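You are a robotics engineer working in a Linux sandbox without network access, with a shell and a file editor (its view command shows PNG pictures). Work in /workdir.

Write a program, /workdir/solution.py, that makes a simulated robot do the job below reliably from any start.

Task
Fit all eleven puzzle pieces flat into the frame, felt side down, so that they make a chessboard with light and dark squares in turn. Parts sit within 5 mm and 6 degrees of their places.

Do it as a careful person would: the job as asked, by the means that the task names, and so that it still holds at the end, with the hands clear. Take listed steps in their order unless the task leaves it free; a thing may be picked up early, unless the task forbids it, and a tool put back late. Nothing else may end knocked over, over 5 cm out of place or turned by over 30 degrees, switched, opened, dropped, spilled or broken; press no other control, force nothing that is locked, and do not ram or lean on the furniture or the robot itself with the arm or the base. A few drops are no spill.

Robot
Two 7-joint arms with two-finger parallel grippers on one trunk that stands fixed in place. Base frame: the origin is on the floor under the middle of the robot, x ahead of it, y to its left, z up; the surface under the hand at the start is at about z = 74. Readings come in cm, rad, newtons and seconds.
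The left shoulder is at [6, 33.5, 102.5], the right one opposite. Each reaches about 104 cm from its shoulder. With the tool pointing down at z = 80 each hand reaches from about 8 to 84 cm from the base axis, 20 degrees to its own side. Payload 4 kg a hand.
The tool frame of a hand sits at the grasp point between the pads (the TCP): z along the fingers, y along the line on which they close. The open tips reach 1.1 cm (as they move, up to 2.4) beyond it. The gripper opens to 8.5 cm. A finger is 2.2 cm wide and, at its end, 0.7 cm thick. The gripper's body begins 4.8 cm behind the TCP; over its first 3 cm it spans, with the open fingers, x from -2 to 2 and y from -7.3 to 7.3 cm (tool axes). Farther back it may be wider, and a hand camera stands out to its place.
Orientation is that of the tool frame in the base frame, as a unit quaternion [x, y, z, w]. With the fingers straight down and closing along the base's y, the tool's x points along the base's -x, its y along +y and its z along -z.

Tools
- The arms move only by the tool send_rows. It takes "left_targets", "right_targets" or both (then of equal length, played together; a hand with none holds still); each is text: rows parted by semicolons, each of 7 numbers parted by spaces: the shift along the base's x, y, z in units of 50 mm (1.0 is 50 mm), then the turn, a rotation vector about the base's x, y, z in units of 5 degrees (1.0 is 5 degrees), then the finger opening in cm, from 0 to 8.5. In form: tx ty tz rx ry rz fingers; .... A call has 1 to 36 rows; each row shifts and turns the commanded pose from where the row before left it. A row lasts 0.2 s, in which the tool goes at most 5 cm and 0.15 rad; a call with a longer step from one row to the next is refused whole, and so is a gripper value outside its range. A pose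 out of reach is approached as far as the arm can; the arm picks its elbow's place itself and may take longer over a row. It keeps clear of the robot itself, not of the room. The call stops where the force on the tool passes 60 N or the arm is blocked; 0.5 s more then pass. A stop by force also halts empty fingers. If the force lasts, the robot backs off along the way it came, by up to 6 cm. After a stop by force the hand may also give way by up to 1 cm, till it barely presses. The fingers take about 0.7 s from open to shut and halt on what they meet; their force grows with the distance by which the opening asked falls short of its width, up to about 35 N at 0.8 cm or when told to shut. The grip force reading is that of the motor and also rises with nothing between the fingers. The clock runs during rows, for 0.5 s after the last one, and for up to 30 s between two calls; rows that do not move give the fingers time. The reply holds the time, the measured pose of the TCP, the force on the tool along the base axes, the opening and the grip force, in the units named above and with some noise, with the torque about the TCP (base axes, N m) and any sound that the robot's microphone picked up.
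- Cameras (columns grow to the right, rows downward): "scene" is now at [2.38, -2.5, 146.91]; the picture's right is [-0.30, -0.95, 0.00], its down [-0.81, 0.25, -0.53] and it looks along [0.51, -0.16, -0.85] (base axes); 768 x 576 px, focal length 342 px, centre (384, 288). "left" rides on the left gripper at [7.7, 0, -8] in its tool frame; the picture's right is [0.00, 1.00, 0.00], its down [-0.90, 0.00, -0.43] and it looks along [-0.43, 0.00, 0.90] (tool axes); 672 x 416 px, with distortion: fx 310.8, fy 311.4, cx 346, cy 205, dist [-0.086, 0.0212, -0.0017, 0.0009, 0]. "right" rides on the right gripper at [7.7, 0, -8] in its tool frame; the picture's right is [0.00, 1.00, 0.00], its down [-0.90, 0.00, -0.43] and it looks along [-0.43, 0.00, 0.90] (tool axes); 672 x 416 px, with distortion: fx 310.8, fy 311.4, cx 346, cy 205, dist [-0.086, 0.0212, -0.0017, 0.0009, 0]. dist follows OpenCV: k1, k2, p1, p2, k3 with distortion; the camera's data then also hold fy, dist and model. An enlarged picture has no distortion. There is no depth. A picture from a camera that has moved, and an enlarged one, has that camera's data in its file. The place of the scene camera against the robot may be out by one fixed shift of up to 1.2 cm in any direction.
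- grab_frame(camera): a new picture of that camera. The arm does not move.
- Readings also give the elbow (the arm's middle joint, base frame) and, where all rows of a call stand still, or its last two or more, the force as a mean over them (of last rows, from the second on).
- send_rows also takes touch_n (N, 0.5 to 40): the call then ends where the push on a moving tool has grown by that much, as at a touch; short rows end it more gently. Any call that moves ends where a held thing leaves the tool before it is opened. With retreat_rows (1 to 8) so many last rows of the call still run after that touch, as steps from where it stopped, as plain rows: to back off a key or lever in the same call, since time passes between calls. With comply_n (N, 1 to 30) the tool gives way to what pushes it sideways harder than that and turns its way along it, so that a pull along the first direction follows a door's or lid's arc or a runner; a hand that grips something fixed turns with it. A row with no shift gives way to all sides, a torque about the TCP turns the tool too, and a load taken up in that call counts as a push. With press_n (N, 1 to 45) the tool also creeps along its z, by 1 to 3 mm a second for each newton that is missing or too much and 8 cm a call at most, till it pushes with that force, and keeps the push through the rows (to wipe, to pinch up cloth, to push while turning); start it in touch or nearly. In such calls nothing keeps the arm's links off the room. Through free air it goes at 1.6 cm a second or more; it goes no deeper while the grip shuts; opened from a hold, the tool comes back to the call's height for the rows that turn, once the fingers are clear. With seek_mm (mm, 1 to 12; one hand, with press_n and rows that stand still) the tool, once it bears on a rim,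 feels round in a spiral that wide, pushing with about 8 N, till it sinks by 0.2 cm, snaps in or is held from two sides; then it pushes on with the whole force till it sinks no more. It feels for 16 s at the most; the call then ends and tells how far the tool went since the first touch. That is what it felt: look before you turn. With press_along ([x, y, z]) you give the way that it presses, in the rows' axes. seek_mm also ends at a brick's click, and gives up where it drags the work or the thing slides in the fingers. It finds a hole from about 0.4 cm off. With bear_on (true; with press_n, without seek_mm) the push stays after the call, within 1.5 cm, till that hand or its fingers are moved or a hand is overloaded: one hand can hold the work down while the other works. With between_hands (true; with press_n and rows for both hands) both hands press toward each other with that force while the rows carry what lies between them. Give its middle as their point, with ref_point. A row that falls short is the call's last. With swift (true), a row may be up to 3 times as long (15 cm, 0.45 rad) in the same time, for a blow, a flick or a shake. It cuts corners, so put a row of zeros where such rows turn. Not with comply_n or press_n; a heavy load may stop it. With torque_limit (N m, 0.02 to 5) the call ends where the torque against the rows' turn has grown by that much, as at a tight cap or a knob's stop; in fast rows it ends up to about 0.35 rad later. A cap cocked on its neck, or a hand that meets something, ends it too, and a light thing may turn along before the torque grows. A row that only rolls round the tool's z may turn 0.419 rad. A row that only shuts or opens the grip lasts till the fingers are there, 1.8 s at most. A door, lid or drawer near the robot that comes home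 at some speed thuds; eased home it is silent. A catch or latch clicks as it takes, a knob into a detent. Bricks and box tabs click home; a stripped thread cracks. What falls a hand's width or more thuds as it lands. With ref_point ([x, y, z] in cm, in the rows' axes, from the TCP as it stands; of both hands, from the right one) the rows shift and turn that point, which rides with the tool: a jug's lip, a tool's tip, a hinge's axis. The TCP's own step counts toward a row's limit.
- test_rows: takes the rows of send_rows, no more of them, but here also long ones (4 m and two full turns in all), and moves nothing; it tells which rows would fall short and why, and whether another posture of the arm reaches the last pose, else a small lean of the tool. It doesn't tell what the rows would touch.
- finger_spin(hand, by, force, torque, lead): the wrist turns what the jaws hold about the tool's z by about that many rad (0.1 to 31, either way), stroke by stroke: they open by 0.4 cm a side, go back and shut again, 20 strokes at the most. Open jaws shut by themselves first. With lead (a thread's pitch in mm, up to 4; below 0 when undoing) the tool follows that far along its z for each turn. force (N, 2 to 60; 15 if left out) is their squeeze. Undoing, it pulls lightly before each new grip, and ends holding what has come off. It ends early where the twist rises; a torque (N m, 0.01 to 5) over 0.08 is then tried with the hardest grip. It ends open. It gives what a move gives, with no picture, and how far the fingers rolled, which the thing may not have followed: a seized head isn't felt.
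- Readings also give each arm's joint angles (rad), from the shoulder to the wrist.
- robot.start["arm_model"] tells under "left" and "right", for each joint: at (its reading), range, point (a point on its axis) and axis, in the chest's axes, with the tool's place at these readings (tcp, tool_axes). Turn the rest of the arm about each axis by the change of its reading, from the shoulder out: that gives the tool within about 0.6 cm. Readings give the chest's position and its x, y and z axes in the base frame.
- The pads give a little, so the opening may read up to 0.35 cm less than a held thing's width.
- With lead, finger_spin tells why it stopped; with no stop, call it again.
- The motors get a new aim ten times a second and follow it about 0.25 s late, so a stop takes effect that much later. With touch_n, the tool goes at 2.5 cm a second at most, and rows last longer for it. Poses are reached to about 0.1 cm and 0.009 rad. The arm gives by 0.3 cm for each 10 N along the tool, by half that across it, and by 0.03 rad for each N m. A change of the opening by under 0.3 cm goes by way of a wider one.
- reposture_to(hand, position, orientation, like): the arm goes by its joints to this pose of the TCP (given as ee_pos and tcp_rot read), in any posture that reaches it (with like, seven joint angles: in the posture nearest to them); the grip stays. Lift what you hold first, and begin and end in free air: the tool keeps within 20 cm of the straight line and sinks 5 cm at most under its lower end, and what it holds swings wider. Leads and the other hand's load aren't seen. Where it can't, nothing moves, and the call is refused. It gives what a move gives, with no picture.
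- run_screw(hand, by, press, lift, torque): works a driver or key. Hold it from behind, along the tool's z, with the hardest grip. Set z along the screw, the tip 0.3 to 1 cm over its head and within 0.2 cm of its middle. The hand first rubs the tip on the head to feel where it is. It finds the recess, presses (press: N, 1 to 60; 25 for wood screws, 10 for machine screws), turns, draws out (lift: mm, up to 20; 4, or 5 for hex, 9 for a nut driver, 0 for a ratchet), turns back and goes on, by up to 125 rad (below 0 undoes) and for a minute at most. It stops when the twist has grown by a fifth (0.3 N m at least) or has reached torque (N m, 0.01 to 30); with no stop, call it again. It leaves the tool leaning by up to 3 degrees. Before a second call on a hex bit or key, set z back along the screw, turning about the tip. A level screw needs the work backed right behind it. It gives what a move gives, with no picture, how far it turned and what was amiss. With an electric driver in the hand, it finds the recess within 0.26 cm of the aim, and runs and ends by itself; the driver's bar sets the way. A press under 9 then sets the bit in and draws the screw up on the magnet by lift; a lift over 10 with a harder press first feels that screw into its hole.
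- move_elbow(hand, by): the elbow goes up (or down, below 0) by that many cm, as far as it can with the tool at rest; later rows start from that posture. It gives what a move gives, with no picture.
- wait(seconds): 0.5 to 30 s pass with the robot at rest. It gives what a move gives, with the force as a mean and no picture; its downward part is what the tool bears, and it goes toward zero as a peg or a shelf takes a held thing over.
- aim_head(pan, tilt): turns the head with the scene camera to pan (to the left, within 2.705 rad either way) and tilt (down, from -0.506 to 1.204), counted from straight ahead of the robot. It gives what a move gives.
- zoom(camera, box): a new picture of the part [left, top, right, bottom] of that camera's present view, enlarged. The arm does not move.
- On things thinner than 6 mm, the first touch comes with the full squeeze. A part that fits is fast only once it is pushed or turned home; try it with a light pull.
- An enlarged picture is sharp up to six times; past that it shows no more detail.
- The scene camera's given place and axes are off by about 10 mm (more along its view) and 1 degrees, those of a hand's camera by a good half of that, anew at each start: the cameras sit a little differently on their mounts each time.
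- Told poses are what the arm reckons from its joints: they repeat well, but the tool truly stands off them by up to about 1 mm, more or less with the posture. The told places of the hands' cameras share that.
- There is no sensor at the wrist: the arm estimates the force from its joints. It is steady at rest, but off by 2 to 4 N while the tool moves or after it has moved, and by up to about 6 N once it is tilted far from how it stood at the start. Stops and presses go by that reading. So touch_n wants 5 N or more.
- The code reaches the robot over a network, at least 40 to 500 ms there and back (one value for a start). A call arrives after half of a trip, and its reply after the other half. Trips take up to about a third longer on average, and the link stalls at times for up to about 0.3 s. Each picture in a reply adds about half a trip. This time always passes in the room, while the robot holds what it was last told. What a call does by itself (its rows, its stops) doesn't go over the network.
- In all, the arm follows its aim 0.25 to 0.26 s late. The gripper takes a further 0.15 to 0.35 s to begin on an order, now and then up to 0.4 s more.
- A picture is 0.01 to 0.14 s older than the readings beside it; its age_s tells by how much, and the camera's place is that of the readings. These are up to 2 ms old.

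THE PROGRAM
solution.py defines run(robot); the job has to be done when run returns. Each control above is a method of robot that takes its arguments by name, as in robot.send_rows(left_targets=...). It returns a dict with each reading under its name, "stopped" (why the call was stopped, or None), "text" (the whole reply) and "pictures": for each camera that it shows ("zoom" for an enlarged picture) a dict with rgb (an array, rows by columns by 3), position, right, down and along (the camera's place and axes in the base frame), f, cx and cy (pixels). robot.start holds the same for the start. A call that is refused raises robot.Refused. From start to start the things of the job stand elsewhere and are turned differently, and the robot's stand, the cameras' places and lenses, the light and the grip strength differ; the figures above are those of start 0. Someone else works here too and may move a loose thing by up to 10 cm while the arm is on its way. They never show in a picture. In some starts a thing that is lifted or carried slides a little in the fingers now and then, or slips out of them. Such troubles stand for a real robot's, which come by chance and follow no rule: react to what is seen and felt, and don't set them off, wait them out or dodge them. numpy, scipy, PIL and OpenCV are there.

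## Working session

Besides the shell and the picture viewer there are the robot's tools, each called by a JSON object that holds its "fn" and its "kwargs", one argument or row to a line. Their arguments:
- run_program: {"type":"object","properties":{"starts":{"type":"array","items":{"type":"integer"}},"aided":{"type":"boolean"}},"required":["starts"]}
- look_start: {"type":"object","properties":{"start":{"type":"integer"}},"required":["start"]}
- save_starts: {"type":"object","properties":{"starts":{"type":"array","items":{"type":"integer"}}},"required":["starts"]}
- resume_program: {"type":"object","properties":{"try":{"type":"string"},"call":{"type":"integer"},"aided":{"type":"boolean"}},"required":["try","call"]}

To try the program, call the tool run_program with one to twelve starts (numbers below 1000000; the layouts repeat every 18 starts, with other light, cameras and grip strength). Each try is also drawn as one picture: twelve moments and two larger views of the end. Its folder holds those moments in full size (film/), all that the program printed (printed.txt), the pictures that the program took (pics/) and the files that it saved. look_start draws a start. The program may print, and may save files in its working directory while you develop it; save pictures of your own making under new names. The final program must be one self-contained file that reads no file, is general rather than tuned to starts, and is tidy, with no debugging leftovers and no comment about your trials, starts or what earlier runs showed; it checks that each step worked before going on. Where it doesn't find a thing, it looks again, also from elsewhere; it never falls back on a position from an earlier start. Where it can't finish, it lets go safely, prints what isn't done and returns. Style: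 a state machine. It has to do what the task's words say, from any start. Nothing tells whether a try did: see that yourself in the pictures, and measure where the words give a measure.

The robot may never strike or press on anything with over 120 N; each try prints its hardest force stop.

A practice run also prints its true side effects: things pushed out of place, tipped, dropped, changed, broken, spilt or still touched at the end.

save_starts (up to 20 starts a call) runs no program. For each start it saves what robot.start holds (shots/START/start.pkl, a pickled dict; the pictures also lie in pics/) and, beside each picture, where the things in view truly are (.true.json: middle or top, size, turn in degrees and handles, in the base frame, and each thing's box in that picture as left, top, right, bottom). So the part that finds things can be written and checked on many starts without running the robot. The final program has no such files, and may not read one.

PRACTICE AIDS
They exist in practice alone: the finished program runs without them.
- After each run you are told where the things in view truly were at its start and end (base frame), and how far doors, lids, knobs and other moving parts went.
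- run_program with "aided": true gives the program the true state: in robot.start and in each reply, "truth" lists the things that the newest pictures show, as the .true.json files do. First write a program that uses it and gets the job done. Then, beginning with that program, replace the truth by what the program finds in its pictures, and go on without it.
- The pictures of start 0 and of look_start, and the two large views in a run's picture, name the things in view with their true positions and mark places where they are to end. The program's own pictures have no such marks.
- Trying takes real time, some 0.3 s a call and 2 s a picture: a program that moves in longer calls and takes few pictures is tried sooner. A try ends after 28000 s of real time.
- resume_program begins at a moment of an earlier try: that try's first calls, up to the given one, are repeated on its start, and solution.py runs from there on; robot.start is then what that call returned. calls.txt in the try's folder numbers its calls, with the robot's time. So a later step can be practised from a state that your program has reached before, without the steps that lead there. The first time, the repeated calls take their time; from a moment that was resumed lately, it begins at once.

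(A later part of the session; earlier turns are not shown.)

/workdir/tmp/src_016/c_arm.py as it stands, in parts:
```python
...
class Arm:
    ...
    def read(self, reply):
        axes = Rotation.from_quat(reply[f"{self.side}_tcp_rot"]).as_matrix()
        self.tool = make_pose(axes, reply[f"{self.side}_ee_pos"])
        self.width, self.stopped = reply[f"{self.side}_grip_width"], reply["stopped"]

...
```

View /workdir/tmp/v.png

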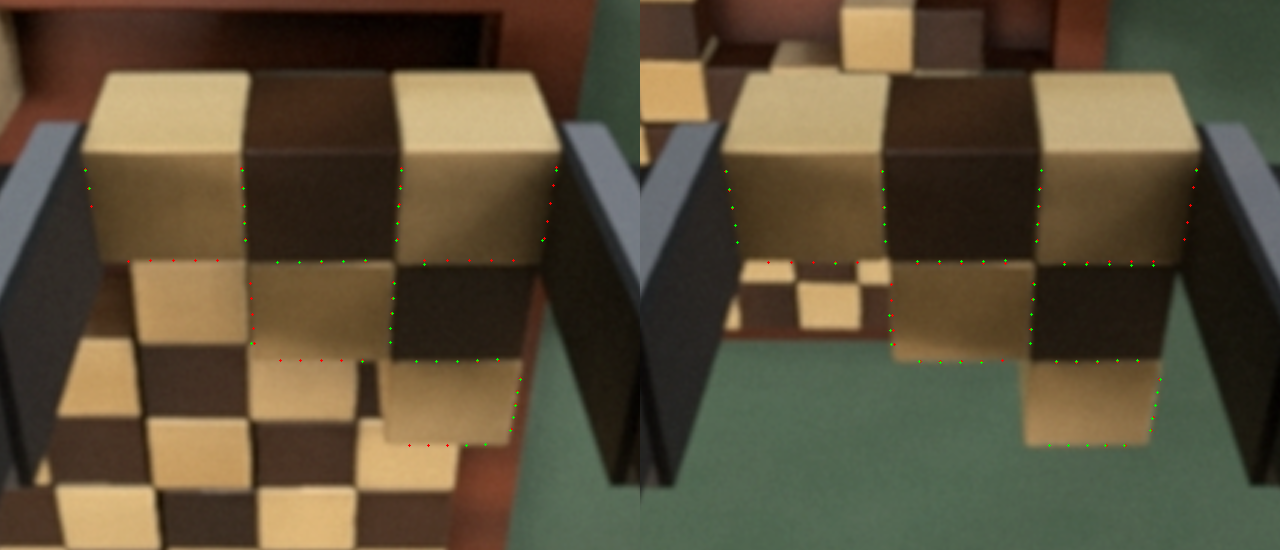

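```bash
cd /workdir; wc -l src/*; cat build.sh
```

```text
   376 src/a_geometry.py
   328 src/b_vision.py
   138 src/c_arm.py
   281 src/d_world.py
   286 src/e_plan.py
   529 src/f_job.py
  1938 total
#!/bin/bash
# ./build.sh dev|drop|shift|final
cd /workdir; cat src/[a-y]_*.py > solution.py
if [ "$1" != final ]; then cat dev/tail.py >> solution.py; fi
if [ -f "dev/$1.py" ]; then cat dev/$1.py >> solution.py; fi
python -m py_compile solution.py && wc -l solution.py
```

```bash
cd /workdir; cat src/f_job.py
```

```text
# ----------------------------------------------------------------------------- state machine

State = Enum("State", "START SURVEY CALIBRATE FIND_FRAME PLAN APPROACH GRASP CARRY ALIGN INSERT RELEASE SET_DOWN "
                      "TIP_OVER VERIFY PRESS NUDGE SLIPPED SEARCH SWEEP INSPECT DONE")

HEAD_AIMS = ((-0.15, 0.98), (0.1, 0.9), (-0.45, 0.9))
ENTRY_TRIES = ((0, 0, 6), (0, 0, 10), (0.07, 0.07, 12), (-0.07, -0.07, 12), (0.07, -0.07, 12), (-0.07, 0.07, 12))
SLIDES = ((0, 0), (0.6, 0), (0.2, 12), (0.2, -12), (0.3, 25), (0.3, -25))      # drop and turn of a piece in the fingers
TOO_TIGHT = -0.08                   # a gap this far below nothing will not take a piece
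LIMITS = {State.SURVEY: 14, State.CALIBRATE: 8, State.FIND_FRAME: 10, State.PLAN: 120, State.SEARCH: 25,
          State.CARRY: 60, State.NUDGE: 30, State.INSPECT: 20}


class GiveUp(Exception):
    """The job cannot be finished."""


class Job:
    """Each state is a method that does one step, checks it and names the next state."""

    def __init__(self, robot):
        self.robot = robot
        self.arms = [Arm(robot, "left"), Arm(robot, "right")]
        self.world = World()
        self.planner = Planner(self.world, self.arms)
        self.visits = Counter()
        self.head_mount, self.anchors, self.surveyed = np.eye(4), [], None
        self.ready = False              # the cameras are calibrated and the board's turn is chosen
        self.move = self.arm = self.index = None
        self.held = None                # the pose of the held piece in the tool frame
        self.gripped = None             # the same, as of the grip or of the last slide
        self.board = None               # the frame's pose as the working hand last saw it
        self.last_seen = None           # the pose of the piece in work, while the world does not list it
        self.entries = 0
        self.swept, self.stuck = set(), set()
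        self.presses, self.nudges = Counter(), Counter()

    def run(self):
        state = State.START
        try:
            while state is not State.DONE:
                self.visits[state] += 1
                if self.visits[state] > LIMITS.get(state, np.inf):
                    raise GiveUp(f"too many tries at {state.name}")
                state = getattr(self, state.name.lower())()
            print("All eleven pieces lie in the frame.")
        except Exception as reason:     # whatever ends the job early, the hands still let go safely
            left = [PATTERNS[index] for index in range(len(PATTERNS)) if index not in self.world.seated]
            print(f"Not finished ({reason}). Pieces not in the frame: {', '.join(left) or 'none, but not confirmed'}.")
        with suppress(self.robot.Refused):
            self.let_go()
            for arm in self.arms:
                self.park(arm)

    # Moving about.

    def go(self, arm, goal, points, step=4.0, without=None):
        """Take a hand to a pose over everything on the table."""
        path = self.planner.route(arm, arm.tool, goal, points, without)
        if path is None or not arm.reaches([*path, goal]):
            return False
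        legs = [path[:1], path[1:], [goal]] if path[-1, 2, 3] > goal[2, 3] + 0.3 else [[*path[1:-1], goal]]
        return all(arm.follow(leg, step) for leg in legs)

    def park(self, arm):
        if mismatch(arm.tool, arm.rest)[0] < 2:
            return
        if not self.go(arm, arm.rest, hand_points(arm.opening)):
            arm.lift(max(self.world.table + 22 - arm.tool[2, 3], 0))
            arm.straighten()

    def travel(self, arm, goal, opening=WIDE_OPEN):
        """Take an empty hand to a pose, with the other one out of the way."""
        for other in self.arms:
            if other is not arm:
                self.park(other)
        self.arm, arm.opening = arm, opening
        if self.go(arm, goal, hand_points(opening, arm.width)):
            return True
        self.park(arm)
        arm.straighten()
        return self.go(arm, goal, hand_points(opening))

    def look_round(self, point, distance, count):
        """Views of a point by the hand cameras, one at a time: from straight above, and then from other sides."""
        tried = []
        for _ in range(count):
            arm, tool = self.planner.best_view(point, distance, tried)
            tried.append(tool)
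            if self.travel(arm, tool):
                yield arm.look()

    def load(self):
        """The points of the working hand and of the piece in it, in the tool frame."""
        return np.r_[hand_points(self.move.grip.width), place(self.held, self.world.shapes[self.index].corners)]

    def tool_for(self, pose):
        """The tool pose that brings the held piece to a pose."""
        return pose @ np.linalg.inv(self.held)

    def see_held(self, view):
        """Measure how the piece sits in the fingers: as it was gripped, unless a slide explains the picture better."""
        tool, grip = self.arm.tool, self.move.grip
        pads = flattened(grip.tool @ flat_pose(0, 0, tip_reach(grip.width) - 0.5), -0.4)
        edges = moved_edges(np.linalg.inv(pads), self.world.shapes[self.index].light_edges)
        steady = fit_pose(view, tool @ self.gripped @ pads, edges, GRIPPED, (0.3, 0.15, 0.1))
        slid = max((fit_pose(view, tool @ self.held @ pads @ twist([0, 0, -drop, 0, turn * DEG, 0]), edges, SLIDING,
                             (0.5, 0.3, 0.15, 0.1)) for drop, turn in SLIDES),
                   key=lambda fit: fit.support * len(fit.marks.points))
        fit = slid if slid.support > steady.support + 0.08 else steady
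        if fit.support < 0.6 or len(fit.marks.points) < 15:
            return False
        self.held = between(tool, fit.pose @ np.linalg.inv(pads))
        if fit is slid:
            self.gripped = self.held
        return True

    def let_go(self):
        """Lower what the hand holds until it rests on something, and open the fingers."""
        if self.held is None:
            return
        arm = self.arm
        if arm.squeezes():
            lowest = place(arm.tool, self.load())[:, 2].min()
            arm.feel(raised(arm.tool, self.world.table - 0.3 - lowest), step=0.25)
        self.open_and_rise()

    def open_and_rise(self):
        arm = self.arm
        self.last_seen, self.held = arm.tool @ self.held, None
        arm.set_fingers(self.move.grip.width + RELEASE_BY)
        if slope_of(self.last_seen) > 0.8 * STEEP:
            arm.move(arm.tool @ WITHDRAWN, 1.0)
        arm.lift(HOVER)

    def trouble(self):
        """The state that follows a step which failed with a piece in the hand."""
        if not self.arm.holds(self.move.grip):
            return State.SLIPPED
        self.planner.note_failure(self.move)
        if self.move.spot is not None:
            self.let_go()
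            return State.SEARCH
        spot = self.planner.nearest_spot(self.move, self.arm.tool @ self.held)
        self.move = self.move._replace(spot=spot)
        return State.CARRY

    # Getting to know the table and the cameras.

    def start(self):
        for arm in self.arms:
            arm.straighten()
        return State.SURVEY

    def survey(self):
        """Find the frame, the loose pieces and the clutter with the head camera."""
        world = self.world
        for arm in self.arms:
            self.park(arm)
        for pan, tilt in HEAD_AIMS:
            self.robot.aim_head(pan=pan, tilt=tilt)
            overview = View(self.robot.grab_frame(camera="scene")["pictures"]["scene"], self.head_mount)
            known = world.frame
            if not world.find_frame(overview, MAP_MIDDLE, 45):
                continue
            if self.anchors and mismatch(known, world.frame)[0] < 1.0 and mismatch(known, world.frame)[1] < 3 * DEG:
                world.frame = known
            spots = [spot for spot in light_spots(overview, world.table + THICK) if not world.over_frame(spot)]
            world.sort_pieces(self.close_ups(overview, spots))
            world.map_clutter(overview)
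            if self.ready or not world.missing():
                break
        if world.frame is None or not (world.loose or self.ready):
            raise GiveUp("the frame and its pieces are not to be seen")
        if not self.anchors:
            self.surveyed = overview, world.frame, dict(world.loose)
            return State.CALIBRATE
        if not self.ready:
            self.planner.choose_turn()
            self.ready = True
        return State.PLAN

    def close_ups(self, overview, spots):
        """Each spot with an enlarged picture that shows it whole."""
        views, sightings = [], []
        for spot in spots:
            area = spot + np.array(list(product((-5, 5), (-5, 5), (0,))))
            view = next((view for view in views if view.sees(area).all()), None)
            if view is None:
                picture = self.robot.zoom(camera="scene", box=box_round(overview, area, 4, 0.3))["pictures"]["zoom"]
                view = View(picture, self.head_mount)
                views.append(view)
            sightings.append((spot, view))
        return sightings

    def calibrate(self):
        """Look at one piece from several sides and touch it, for a camera's mount and the table's height."""
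        world = self.world
        arm = next(arm for arm in self.arms if not arm.calibrated)
        index, tools = self.planner.calibration_views(arm)
        sightings, pose = [], world.loose[index]
        for tool in tools:
            view = arm.look() if self.travel(arm, tool) else None
            fit = view and world.find_on_table(view, index, pose[:3, 3], 6.0, LEVEL, np.arange(-4, 4.1))
            if fit:
                sightings.append((view, fit))
            elif not sightings:
                break
        if len(sightings) >= 4:
            _, pose, disagreement = solve_mount(sightings, world.table)
            top = self.touch(arm, pose, world.shapes[index]) if disagreement < 4 else None
            if top is not None:
                arm.mount, world.loose[index], _ = solve_mount(sightings, top - THICK)
                world.table = np.mean([top - THICK] + [world.table for other in self.arms if other.calibrated])
                arm.calibrated = True
                self.anchors.append((self.surveyed[2][index], world.loose[index]))
        self.planner.tried_for_calibration.add(index)
        return State.FIND_FRAME if all(arm.calibrated for arm in self.arms) else State.CALIBRATE

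    def touch(self, arm, pose, shape):
        """The height of a piece's top, felt with the closed fingertips."""
        point = place(pose, shape.tops)[np.linalg.norm(shape.cells - shape.cells.mean(0), axis=1).argmin()]
        tool = make_pose(tool_axes(yaw_of(arm.tool), 0), point + tip_reach(0) * UP)
        if not self.travel(arm, raised(tool, HOVER), 0.0) or not arm.move(raised(tool, 1.5)):
            return None
        arm.feel(raised(tool, -1.3), step=0.1)
        top = arm.tool[2, 3] - tip_reach(0) if arm.stopped else None
        arm.lift(HOVER)
        return top

    def find_frame(self):
        """Measure the frame with a hand camera, and correct the head camera by what the hands have measured."""
        world = self.world
        for view in self.look_round(world.frame[:3, 3], 27, 3):
            if world.find_frame(view, world.frame[:3, 3], 13) and world.see_board(view) is not None:
                self.anchors.append((self.surveyed[1], world.frame))
                break
        self.head_mount = solve_head_mount(self.surveyed[0], self.anchors)
        return State.SURVEY

    # Moving one piece.

    def plan(self):
        world = self.world
        for index in world.missing():
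            if (index, bool(world.loose)) not in self.swept:       # once at first, and once when all else is done
                self.index = index
                return State.SWEEP
        if world.missing() and not world.loose:
            raise GiveUp("a piece is nowhere to be found")
        if self.to_press():
            self.index = self.to_press()[0]
            return State.PRESS
        strays = [index for index, pose in world.loose.items() if not world.on_table(pose)]
        if not world.loose or world.in_doubt and not strays:
            return State.INSPECT
        for index in strays:
            if world.nearly_home(index) and self.nudges[index] < 2:
                self.index = index
                return State.NUDGE
        for group in filter(None, (strays, list(world.loose))):
            if self.choose_move(group):
                return self.make_room()
            self.index = min(group, key=self.nudges.__getitem__)
            if self.nudges[self.index] < 6:
                return State.NUDGE
        raise GiveUp("no grip serves for the pieces that are left")

    def to_press(self):
        return [index for index in self.world.unsettled if self.presses[index] < 3]

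    def choose_move(self, among):
        """Take up the best move for which there is a way to carry the piece."""
        for _ in range(30):
            self.move = next(self.planner.moves(among, self.index), None)
            if self.move is None:
                break
            self.index = self.move.index
            if self.planner.carrying_way(self.move, self.world.loose[self.index]) is not None:
                return True
            self.planner.note_failure(self.move)
        return False

    def make_room(self):
        """Have a seated piece drawn back first if it stands in the way of the next one."""
        world = self.world
        _, gap = world.puzzle.best_pose(self.index, world.seated, alone=True)
        if world.seated and gap < (PLAY / 2 if self.index in self.stuck else TOO_TIGHT):
            intruder = world.puzzle.intruder(self.index, world.seated)
            if self.nudges[intruder] < 3:
                self.index = intruder
                return State.NUDGE
        return State.APPROACH

    def approach(self):
        """Hover over the piece, see that it is still there, and try the whole way out."""
        world, (index, arm, _, grip, _) = self.world, self.move
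        expected = world.loose[index]
        if not self.travel(arm, raised(expected @ grip.tool, HOVER)):
            self.planner.note_failure(self.move)
            return State.PLAN
        pose = world.see_again(arm.look(), index)
        if pose is None:
            self.planner.note_failure(self.move)
            self.last_seen = world.loose.pop(index)
            return State.SEARCH
        world.loose[index] = pose
        shift, turn = mismatch(expected, pose)
        if shift > 1.0 or turn > 7 * DEG:
            return State.PLAN
        way = self.planner.carrying_way(self.move, pose)
        end = raised(self.planner.goal(self.move), FLOOR - CARRY)
        if way is None or not arm.reaches([pose @ grip.tool, *way, end @ grip.tool]):
            self.planner.note_failure(self.move)
            return State.PLAN
        return State.GRASP

    def grasp(self):
        world, (index, arm, _, grip, _) = self.world, self.move
        tool = world.loose[index] @ grip.tool
        above = raised(tool, grip.depth + 0.4)
        arm.set_fingers(grip.width + OPEN_BY)
        down = arm.move(above) and arm.settle(above) and arm.feel(tool, step=0.2)
        self.held = self.gripped = np.linalg.inv(grip.tool)
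        self.entries = 0
        pose = world.loose.pop(index)
        if down:
            arm.set_fingers(grip.width - 1.3)
        if not down or not arm.holds(grip):
            self.planner.note_failure(self.move)
            arm.set_fingers(grip.width + OPEN_BY)
            arm.lift(HOVER)
            self.held, self.last_seen = None, pose
            return State.SEARCH
        arm.lift(self.planner.lifted(index, pose)[2, 3] - pose[2, 3])
        return State.CARRY if arm.holds(grip) else State.SLIPPED

    def carry(self):
        arrived = self.go(self.arm, self.tool_for(self.planner.goal(self.move)), self.load(), 2.5, self.index)
        if not arrived or not self.arm.holds(self.move.grip):
            return self.trouble()
        if self.move.spot is None:
            return State.ALIGN
        return State.TIP_OVER if slope_of(self.move.spot) > DEG else State.SET_DOWN

    def see_both(self):
        """Measure the held piece and the board in one picture; gives the piece's pose in the frame."""
        view = self.arm.look()
        if not self.see_held(view):
            return None
        piece = self.arm.tool @ self.held
        board = self.world.see_board(view, [(piece, self.world.shapes[self.index].boxes)])
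        if board is None:
            return None
        self.board = board
        return between(board, piece)

    def align(self):
        """Bring the piece just over its place, level and with the widest gaps."""
        world, arm = self.world, self.arm
        corners = world.shapes[self.index].corners
        for _ in range(5):
            pose = self.see_both()
            if pose is None:
                return self.refind_frame()
            entry, gap = world.puzzle.best_pose(self.index, world.seated, alone=True)
            if self.entries >= (2 if gap < TOO_TIGHT else len(ENTRY_TRIES)):
                self.stuck.add(self.index)
                break
            entry = flat_pose(*ENTRY_TRIES[self.entries][:2], THICK + 0.35) @ entry
            error = np.linalg.norm((place(entry, corners) - place(pose, corners))[:, :2], axis=1).max()
            if not arm.settle(self.tool_for(self.board @ entry)) or not arm.holds(self.move.grip):
                return self.trouble()
            if error < 0.2:
                return State.INSERT
        return self.trouble()

    def refind_frame(self):
        """Look for the frame from higher up, with the piece in the hand."""
        world, arm = self.world, self.arm
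        known = world.frame
        arm.lift(10)
        if arm.holds(self.move.grip):
            solids = [(arm.tool @ self.held, world.shapes[self.index].boxes)]
            if world.find_frame(arm.look(), known[:3, 3], 13, solids) and mismatch(known, world.frame)[0] > 0.3:
                return State.CARRY
        return self.trouble()

    def insert(self):
        """Lower the piece between its neighbours as far as the fingers allow, and slide it home."""
        world, arm, drop = self.world, self.arm, self.planner.drop(self.move)
        start = arm.tool
        height = between(self.board, arm.tool @ self.held)[2, 3] - SEAT
        arm.feel(raised(start, max(drop, 0.15) - height), ENTRY_TRIES[self.entries][2])
        if not arm.holds(self.move.grip):
            return State.SLIPPED
        pose = self.see_both()
        if pose is None or world.rise(self.index, pose) > max(drop, 0.15) + 0.3:
            self.entries += 1
            arm.move(raised(start, 0.5), 1.0)
            return State.ALIGN if arm.holds(self.move.grip) else State.SLIPPED
        home = self.board @ world.puzzle.best_pose(self.index, world.seated)[0]
        if arm.feel(self.tool_for(raised(home, max(drop, 0.15))), step=0.1) and not drop:
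            arm.feel(self.tool_for(raised(home, -0.05)), step=0.08)
        return State.RELEASE

    def release(self):
        self.open_and_rise()
        return State.VERIFY

    def set_down(self):
        """Put the piece level on a free spot of the table."""
        arm = self.arm
        self.see_held(arm.look())
        arm.move(self.tool_for(raised(self.move.spot, THICK + 0.4)))
        self.let_go()
        if abs(self.last_seen[2, 3] - self.move.spot[2, 3]) > 0.4:
            return State.SEARCH
        self.world.loose[self.index] = flattened(self.last_seen, self.world.table + THICK)
        return State.PLAN

    def verify(self):
        """See that the piece lies flat in its place."""
        world, index = self.world, self.index
        view = self.arm.look()
        board = world.see_board(view, [(self.last_seen, world.shapes[index].boxes)])
        if board is None:
            return State.SEARCH
        guess = between(board, self.last_seen)
        fit = (world.see_piece(view, index, board @ flattened(guess, SEAT), RESTING)
               or world.see_piece(view, index, self.last_seen, ANY_WAY))
        if not fit:
            return State.SEARCH
        world.file(index, between(board, fit.pose), fell=world.rise(index, guess) > 0.4)
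        return State.PLAN

    # Putting things right.

    def bear_down(self, pose, goal):
        """Push on the piece in work with both fingertips, and take it from one pose to another."""
        arm, tool, opening = self.planner.best_touch(self.index, pose)
        if not self.travel(arm, raised(tool, HOVER), opening):
            return State.PLAN
        self.last_seen = pose
        if arm.move(raised(tool, 0.6)) and not arm.feel(raised(tool, -1.0)):
            arm.follow([goal @ between(pose, arm.tool)], 0.1, press_n=10, press_along=[0, 0, -1])
            self.last_seen = goal
        arm.lift(HOVER)
        self.world.forget(self.index)
        return State.VERIFY

    def press(self):
        """Press a piece home that fell into its place or looks aslant there."""
        self.presses[self.index] += 1
        pose = self.world.frame @ self.world.unsettled[self.index]
        return self.bear_down(pose, pose)

    def nudge(self):
        """Draw a piece along, home or out of a tight spot."""
        self.nudges[self.index] += 1
        pose = self.world.poses()[self.index]
        return self.bear_down(pose, self.planner.nudged(self.index, pose))

    def tip_over(self):
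        """Stand a tumbled piece aslant on the table, so that it falls on its felt when the hand is drawn away."""
        self.arm.move(self.tool_for(raised(self.move.spot, 1.0)), 1.5)
        self.let_go()
        return State.SEARCH

    def slipped(self):
        print(f"Piece {PATTERNS[self.index]} slipped in the fingers or out of them.")
        self.let_go()
        return State.SEARCH

    def seek(self, point, radius):
        """Look for the piece in work round a point, from four sides unless it is seen to lie flat on the table."""
        world, index, views = self.world, self.index, []
        for view in self.look_round(point, 23, 4):
            if not views and world.over_frame(point, 8):
                world.see_board(view)
            views.append(view)
            fit = world.find_on_table(view, index, point, radius)
            if fit and world.lies_free(index, fit.pose) and world.evidence(views, index).bears_out(fit.pose):
                world.loose[index] = fit.pose
                return True
        pose = world.find_anyhow(views, index, point, radius) if views else None
        if pose is not None:
            world.file(index, between(world.frame, pose), fell=True)
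        return pose is not None

    def search(self):
        """Look round where the piece was last seen, and then all over the table."""
        return State.PLAN if self.seek(np.r_[self.last_seen[:2, 3], self.world.table + THICK], 12) else State.SURVEY

    def sweep(self):
        """Go over the frame and the table with the hand cameras for a piece that the head camera does not show."""
        world = self.world
        grid = square_grid(MAP_MIDDLE, world.table + THICK, 2, 22).reshape(-1, 3)
        middle = world.frame[:3, 3]
        points = sorted(grid[map_values(world.table_top, grid)], key=lambda point: np.linalg.norm(point - middle))
        if any(self.seek(point, 13) for point in [middle + SEAT * UP, *points]):
            return State.SURVEY         # the head camera may have taken the piece for clutter
        self.swept.add((self.index, bool(world.loose)))
        return State.PLAN

    def inspect(self):
        """Measure the frame and every piece in it anew."""
        world, known = self.world, self.world.frame
        view = next(self.look_round(known[:3, 3] + SEAT * UP, 21, 3), None)
        if view is None:
            return State.SURVEY
        board = world.see_board(view)
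        if board is None:
            if not world.find_frame(view, known[:3, 3], 13):
                return State.SURVEY
            if mismatch(known, world.frame)[0] > 0.5 or mismatch(known, world.frame)[1] > 3 * DEG:
                return State.INSPECT
            board = world.frame
        for index, pose in list(world.seated.items()):
            fit = world.see_piece(view, index, board @ pose, RESTING)
            world.forget(index)
            if fit:
                world.file(index, between(board, fit.pose))
        world.in_doubt = False
        return State.DONE if len(world.seated) == len(PATTERNS) and not self.to_press() else State.PLAN


def run(robot):
    Job(robot).run()
```

```bash
cd /workdir; cp -r src tmp/src_026; python - <<'E'
p='src/f_job.py'
s=open(p).read()
old="""        fit = slid if slid.support > steady.support + 0.08 else steady
"""
new="""        fit = steady if steady.support >= max(slid.support - 0.08, 0.6) else slid
"""
assert old in s
s=s.replace(old,new)
open(p,'w').write(s)
E
./build.sh dev; cat src/d_world.py; cat dev/brief.sh
```

```text
2034 solution.py
# -------------------------------------------------------------------------------- the table

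FRAME_EDGES = frame_edges()
FRAME_BOX = np.array([[(-FRAME_OUT, -FRAME_OUT, 0), (FRAME_OUT, FRAME_OUT, RIM)]])
MAP_STEP, MAP_MIDDLE, MAP_COUNT = 0.25, np.array([55.0, -8.0]), 290
TALL = 60.0
# The slopes in degrees at which a lost piece is sought, each with the number of its rolls.
TUMBLES = ((0, 1), (18, 8), (38, 8), (63, 12), (90, 24), (120, 8), (155, 8), (180, 1))


def box_corners(box, margin=0.0):
    return np.array(list(product(*zip(box[0] - margin, box[1] + margin))))


def map_index(points):
    """Column and row of the maps under each point."""
    return np.clip(np.rint((points[..., :2] - MAP_MIDDLE) / MAP_STEP) + MAP_COUNT, 0, 2 * MAP_COUNT).astype(np.int32)


def map_values(image, points):
    index = map_index(points)
    return image[index[..., 1], index[..., 0]]


def widened(image, margin):
    size = 2 * int(round(margin / MAP_STEP)) + 1
    return cv2.dilate(image, cv2.getStructuringElement(cv2.MORPH_ELLIPSE, (size, size)))


class World:
    """What is known of the table: the frame, the pieces and whatever else stands there."""

    def __init__(self):
        self.puzzle = Puzzle()
        self.shapes = self.puzzle.shapes
        self.table, self.frame = TABLE_Z, None
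        self.loose = {}                 # poses in the base frame
        self.seated = {}                # poses in the puzzle frame
        self.unsettled = {}             # seated pieces that may not lie quite flat, as they were seen
        self.in_doubt = False           # a picture has gone against what is known of the board
        self.clutter = np.zeros((2 * MAP_COUNT + 1,) * 2, np.float32)
        self.table_top = self.clutter > 0

    def poses(self):
        return {**self.loose, **{index: self.frame @ pose for index, pose in self.seated.items()}}

    def solids(self, without=None):
        return [(pose, self.shapes[index].boxes) for index, pose in self.poses().items() if index != without]

    def missing(self):
        return [index for index in range(len(self.shapes)) if index not in self.poses()]

    def over_frame(self, point, margin=0.0):
        return abs(place(np.linalg.inv(self.frame), point[None])[0, :2]).max() < FRAME_OUT + margin

    # Room to move.

    def map_clutter(self, view):
        """Heights of unknown things, from their outlines in a picture of the head camera."""
        grid = square_grid(MAP_MIDDLE, self.table, MAP_COUNT, MAP_STEP)
        known = view.table.astype(np.uint8)
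        for pose, boxes in [(self.frame, FRAME_BOX), *self.solids()]:
            for box in boxes:
                pixels = view.project(place(pose, box_corners(box, 0.9)))
                cv2.fillConvexPoly(known, cv2.convexHull(pixels.astype(np.int32)), 1)
        known = cv2.morphologyEx(known, cv2.MORPH_CLOSE, np.ones((5, 5), np.uint8))
        self.table_top = view.sample(table_outline(view), grid) > 0.5
        standing = distance_transform_edt(self.table_top) * MAP_STEP > 1.5
        self.clutter[:] = 0
        heights = (0, 1, 2, 3, 4, 5, 6, 8, 10, 14, 20, TALL)
        for low, high in zip(heights, heights[1:]):
            standing &= view.sample(known, grid + low * UP) < 0.5
            self.clutter[standing] = high
        points = grid[self.table_top][:, :2].astype(np.float32)
        yaw = wrap(cv2.minAreaRect(points)[2] * DEG, 90 * DEG)
        ahead = np.array([np.cos(yaw), np.sin(yaw)])
        self.clutter[grid[..., :2] @ ahead > (points @ ahead).max()] = TALL        # a wall may stand behind the table

    def relief(self, without=None, clutter=True):
        """A map of heights over the table."""
        relief = np.zeros_like(self.clutter)
        if self.frame is not None:
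            for half, height in ((FRAME_OUT, RIM), (FRAME_IN, FLOOR)):
                corners = place(self.frame, half * np.array([(1, 1, 0), (-1, 1, 0), (-1, -1, 0), (1, -1, 0)]))
                cv2.fillConvexPoly(relief, map_index(corners), height)
        cubes = [place(pose, box_corners(box)) for pose, boxes in self.solids(without) for box in boxes]
        for corners in sorted(cubes, key=lambda corners: corners[:, 2].max()):
            cv2.fillConvexPoly(relief, cv2.convexHull(map_index(corners)), corners[:, 2].max() - self.table)
        return np.maximum(relief, self.clutter * clutter)

    def room(self, relief, points):
        """The least height of each set of points over the relief."""
        return np.min(points[..., 2] - self.table - map_values(relief, points), axis=-1)

    def free_spots(self, without):
        """Places on the table with room for a piece and the fingers round it, and how much room."""
        taken = (self.relief(without) > 0) | widened((~self.table_top).astype(np.uint8), 3.0).astype(bool)
        room = distance_transform_edt(~taken)[::12, ::12] * MAP_STEP
        spots = square_grid(MAP_MIDDLE, self.table + THICK, MAP_COUNT, MAP_STEP)[::12, ::12]
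        return spots[room > 6], room[room > 6]

    # Measuring.

    def find_frame(self, view, middle, radius, solids=()):
        """Search a view for the frame, and keep the quarter turn that is nearest to the known one."""
        score, guess = match_frame(view, middle, self.table, radius, solids)
        fit, check = (fit_pose(view, guess, FRAME_EDGES, freedom, (1.0, 0.5, 0.3), solids) for freedom in (FLAT, LEVEL))
        if score < 0.25 or check.support < 0.4:
            return False
        known = 0.0 if self.frame is None else yaw_of(self.frame)
        self.frame = flat_pose(*fit.pose[:2, 3], self.table, known + wrap(yaw_of(fit.pose) - known, 90 * DEG))
        return True

    def see_board(self, view, solids=()):
        """Measure the frame and the pieces in it; gives the frame's pose as this view has it."""
        solids = [*solids, *((pose, self.shapes[index].boxes) for index, pose in self.loose.items())]
        rim = FRAME_EDGES[~hidden(place(self.frame, FRAME_EDGES[:, :3]), view.eye, self.solids())]
        pieces = [moved_edges(pose, self.shapes[index].light_edges) for index, pose in self.seated.items()]
        whole = fit_pose(view, self.frame, np.concatenate([rim, *pieces]), ON_TABLE, (0.7, 0.3, 0.1), solids)
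        frame = fit_pose(view, whole.pose, rim, NEARBY, (0.2, 0.1), solids)
        if min(whole.support, frame.support) < 0.5:
            self.in_doubt = True
            return None
        for index, pose in self.seated.items():
            fit = fit_pose(view, frame.pose @ pose, self.shapes[index].light_edges, NEARBY, solids=solids)
            if fit.support > 0.6:
                self.seated[index] = flattened(between(frame.pose, fit.pose), SEAT)
            elif view.sees(place(frame.pose @ pose, self.shapes[index].tops), solids).all():
                self.in_doubt = True
        self.frame = flattened(frame.pose, self.table)
        return frame.pose

    def see_piece(self, view, index, guess, freedom, solids=()):
        """The pose of a piece near a guess, or None where the picture does not bear it out."""
        shape = self.shapes[index]
        fit = fit_pose(view, guess, shape.light_edges, freedom, (0.7, 0.4, 0.2, 0.1), solids)
        return fit if fit.support > 0.6 and len(fit.marks.points) >= 18 else None

    def explained(self, view, without):
        """How well the frame and the other pieces, lying where they are known to, account for each pixel of a view."""
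        cubes = [(place(pose, box_corners(box)), 1 + light) for index, pose in self.poses().items() if index != without
                 for box, light in zip(self.shapes[index].boxes, self.shapes[index].light)]
        cubes.sort(key=lambda cube: -np.linalg.norm(cube[0].mean(0) - view.eye))
        labels = np.zeros(view.light.shape, np.uint8)
        for corners, label in [(place(self.frame, box_corners(FRAME_BOX[0])), 3), *cubes]:
            pixels = view.project(corners)
            if abs(pixels).max() < 3000:
                cv2.fillConvexPoly(labels, cv2.convexHull(pixels.astype(np.int32)), int(label))
        bare = (labels == 3) * (1 - view.light) * (view.warmth > 0.35)
        usual = cv2.blur(view.red * bare, (151, 151)) / np.maximum(cv2.blur(bare, (151, 151)), 1e-3)
        frame = view.dark * ramp(view.red / np.maximum(usual, 1), 0.6, 0.85)       # dark squares are duller
        return ramp(np.choose(labels, (0, view.dark, view.light, frame)), 0.5, 1)

    def clear(self, view):
        """Where a view shows the table, or things on it, past the hand."""
        pixels = np.mgrid[2:view.size[0]:4, 2:view.size[1]:4].T
        points = view.on_plane(pixels.reshape(-1, 2), self.table)
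        clear = view.sees(points, border=0) & map_values(self.table_top, points)
        return cv2.resize(clear.reshape(pixels.shape[:2]).astype(np.float32), view.size)

    def evidence(self, views, index):
        return Evidence(self.shapes[index], views, [(self.explained(view, index), self.clear(view)) for view in views])

    def find_on_table(self, view, index, point, radius, freedom=FLAT, rises=(0.0,)):
        """Search a view for a piece that lies flat on the table, or seems to lie higher by one of the rises."""
        shape, explained = self.shapes[index], self.explained(view, index)
        planes = [flat_pose(*point[:2], self.table + THICK + rise) for rise in rises]
        score, guess = max((match_shapes(view, [shape], plane, radius, explained)[0] for plane in planes),
                           key=lambda match: match[0])
        fit = fit_pose(view, guess, shape.edges, freedom, (0.6, 0.3, 0.1))
        shown = view.sees(place(fit.pose, shape.tops))
        return fit if shown.sum() >= 4 and score > np.where(shown, 0.65, -0.3).sum() and fit.support > 0.7 else None

    def find_anyhow(self, views, index, point, radius):
        """Search views for a piece that may lie on other things, lean on them or have tumbled."""
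        shape, evidence = self.shapes[index], self.evidence(views, index)
        ground = cv2.erode(self.relief(index, clutter=False), np.ones((3, 3), np.uint8))
        outside, middle = np.r_[shape.corners, shape.faces.points[::2]], shape.cubes.mean(0)
        grid = square_grid(point, self.table + SEAT, int(radius / 0.7), 0.7)
        news = cv2.blur(evidence.news(grid), (5, 5)) * map_values(self.table_top, grid)
        spots = grid[news >= np.sort(news, axis=None)[-200]]

        def best_place(*angles):
            axes = Rotation.from_euler("ZXZ", angles, degrees=True).as_matrix()
            pose = make_pose(axes, spots.mean(0)) @ flat_pose(*-middle)
            shifts = spots - spots.mean(0)
            shifts[:, 2] = -self.room(ground, place(pose, shape.corners) + shifts[:, None])
            scores = evidence.weigh(pose, shifts)[0]
            return scores.max(), flat_pose(*shifts[scores.argmax()]) @ pose

        def refined(guess):
            def pose_for(values):
                return guess @ flat_pose(*middle) @ twist(values * np.repeat((0.3, 5 * DEG), 3)) @ flat_pose(*-middle)

            def cost(values):
                """A piece rests on something, and as low as it can."""
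                pose = pose_for(values)
                afloat, height = self.room(ground, place(pose, outside)), place(pose, middle[None])[0, 2]
                return (2 if afloat > 0 else 30) * afloat ** 2 + height - evidence.weigh(pose)[0][0]

            options = {"initial_simplex": np.eye(7, 6), "maxfev": 250}
            fit = minimize(cost, np.zeros(6), method="Nelder-Mead", options=options)
            return fit.fun, pose_for(fit.x)

        guesses = []
        for slope, rolls in TUMBLES:
            places = [best_place(yaw, slope, 360 * k / rolls) for yaw, k in product(range(0, 360, 15), range(rolls))]
            guesses += sorted(places, key=lambda item: -item[0])[:1 + rolls // 4]
        guesses.sort(key=lambda item: -item[0])
        fits = [refined(guess) for _, guess in guesses[:12]]
        _, pose = min(fits, key=lambda item: item[0] + 100 * (not evidence.bears_out(item[1])))
        if not evidence.bears_out(pose):
            return None
        if slope_of(pose) > STEEP:
            return pose
        fits = [fit for view in views if (fit := self.see_piece(view, index, pose, ANY_WAY))]
        return max(fits, key=lambda fit: fit.support * len(fit.marks.points)).pose if fits else None

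    def see_again(self, view, index):
        """The pose of a loose piece in a new view, or None where it is no longer there."""
        pose = self.loose[index]
        if slope_of(pose) > STEEP:
            return pose if self.evidence([view], index).share(pose) > 0.7 else None
        if self.on_table(pose):
            fit = self.find_on_table(view, index, pose[:3, 3], 3.0)
        else:
            fit = self.see_piece(view, index, pose, ANY_WAY)
        return fit.pose if fit else None

    def sort_pieces(self, sightings):
        """Tell which piece lies at which spot on the table, given each spot with a view of it."""
        wanted = self.missing() + [index for index, pose in self.loose.items() if self.on_table(pose)]
        if not wanted or not sightings:
            return
        shapes = [self.shapes[index] for index in wanted]
        matches = [match_shapes(view, shapes, flat_pose(*spot), 3.0) for spot, view in sightings]
        scores = np.array([[score for score, _ in row] for row in matches])
        for row, column in zip(*linear_sum_assignment(-scores)):
            (_, view), (score, guess), shape = sightings[row], matches[row][column], shapes[column]
            if score > 0.65 * len(shape.cells) and fit_pose(view, guess, shape.edges, LEVEL).support > 0.6:
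                fit = fit_pose(view, guess, shape.edges, FLAT)
                self.loose[wanted[column]] = flattened(fit.pose, self.table + THICK)

    def rise(self, index, pose):
        """How far the highest square of a piece stands over the finished board, for a pose in the frame."""
        return place(pose, self.shapes[index].tops)[:, 2].max() - SEAT

    def over_place(self, index, pose, reach=0.35, turn=4 * DEG):
        x, y, yaw = self.puzzle.offset(index, pose)
        return np.hypot(x, y) < reach and abs(yaw) < turn

    def nearly_home(self, index):
        """Whether a loose piece lies flat beside its place, or stands just proud of it."""
        pose = between(self.frame, self.loose[index])
        rise = self.rise(index, pose)
        beside = rise < 0.45 and self.over_place(index, pose, 1.2, 15 * DEG)
        return beside or rise < 1.4 and self.over_place(index, pose)

    def on_table(self, pose):
        return abs(pose[2, 3] - self.table - THICK) < 0.15 and slope_of(pose) < 2 * DEG

    def lies_free(self, index, pose):
        """Whether a pose keeps a piece out of the frame's wood and out of the other pieces."""
        relief = widened(self.relief(index, clutter=False), 0.25)
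        return self.room(relief, place(pose, self.shapes[index].corners)) > -0.3

    def forget(self, index):
        for poses in (self.loose, self.seated, self.unsettled):
            poses.pop(index, None)

    def file(self, index, pose, fell=False):
        """Enter a piece as seated or as loose, given its pose in the frame and whether it fell there."""
        self.forget(index)
        if self.over_place(index, pose) and self.rise(index, pose) < 0.45:
            self.seated[index] = flattened(pose, SEAT)
            if fell or slope_of(pose) > 2.5 * DEG:
                self.unsettled[index] = pose
        else:
            self.loose[index] = self.frame @ pose


#!/bin/bash
# unusual events of runs
for r in "$@"; do echo "== $r"; grep -E "SPOIL|anyhow|TIP_OVER->|DROP|SEARCH->|APPROACH->(PLAN|SEARCH)|GRASP->S|INSERT->[^R]|ALIGN->[^I]|CARRY->S[^E]|SET_DOWN->|VERIFY->[^P]|False|NUDGE|PRESS|nudged|!!|#|SWEEP|SURVEY->|CALIBRATE->|Trace|Error|INSPECT" /workdir/runs/$r/dev_log.txt | grep -v "^PLAN->APPROACH" | sed -E 's/ q \[.*//; s/the force on the tool changed.*/touch/; s/the held thing left.*/left/; s/calls //; s/ t[0-9]+ r[0-9]+//; s/^(INSPECT->\S+ \S+).*/\1/; s/ +/ /g' | grep -v "g 0.0 stopped" | cut -c1-140; done
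```

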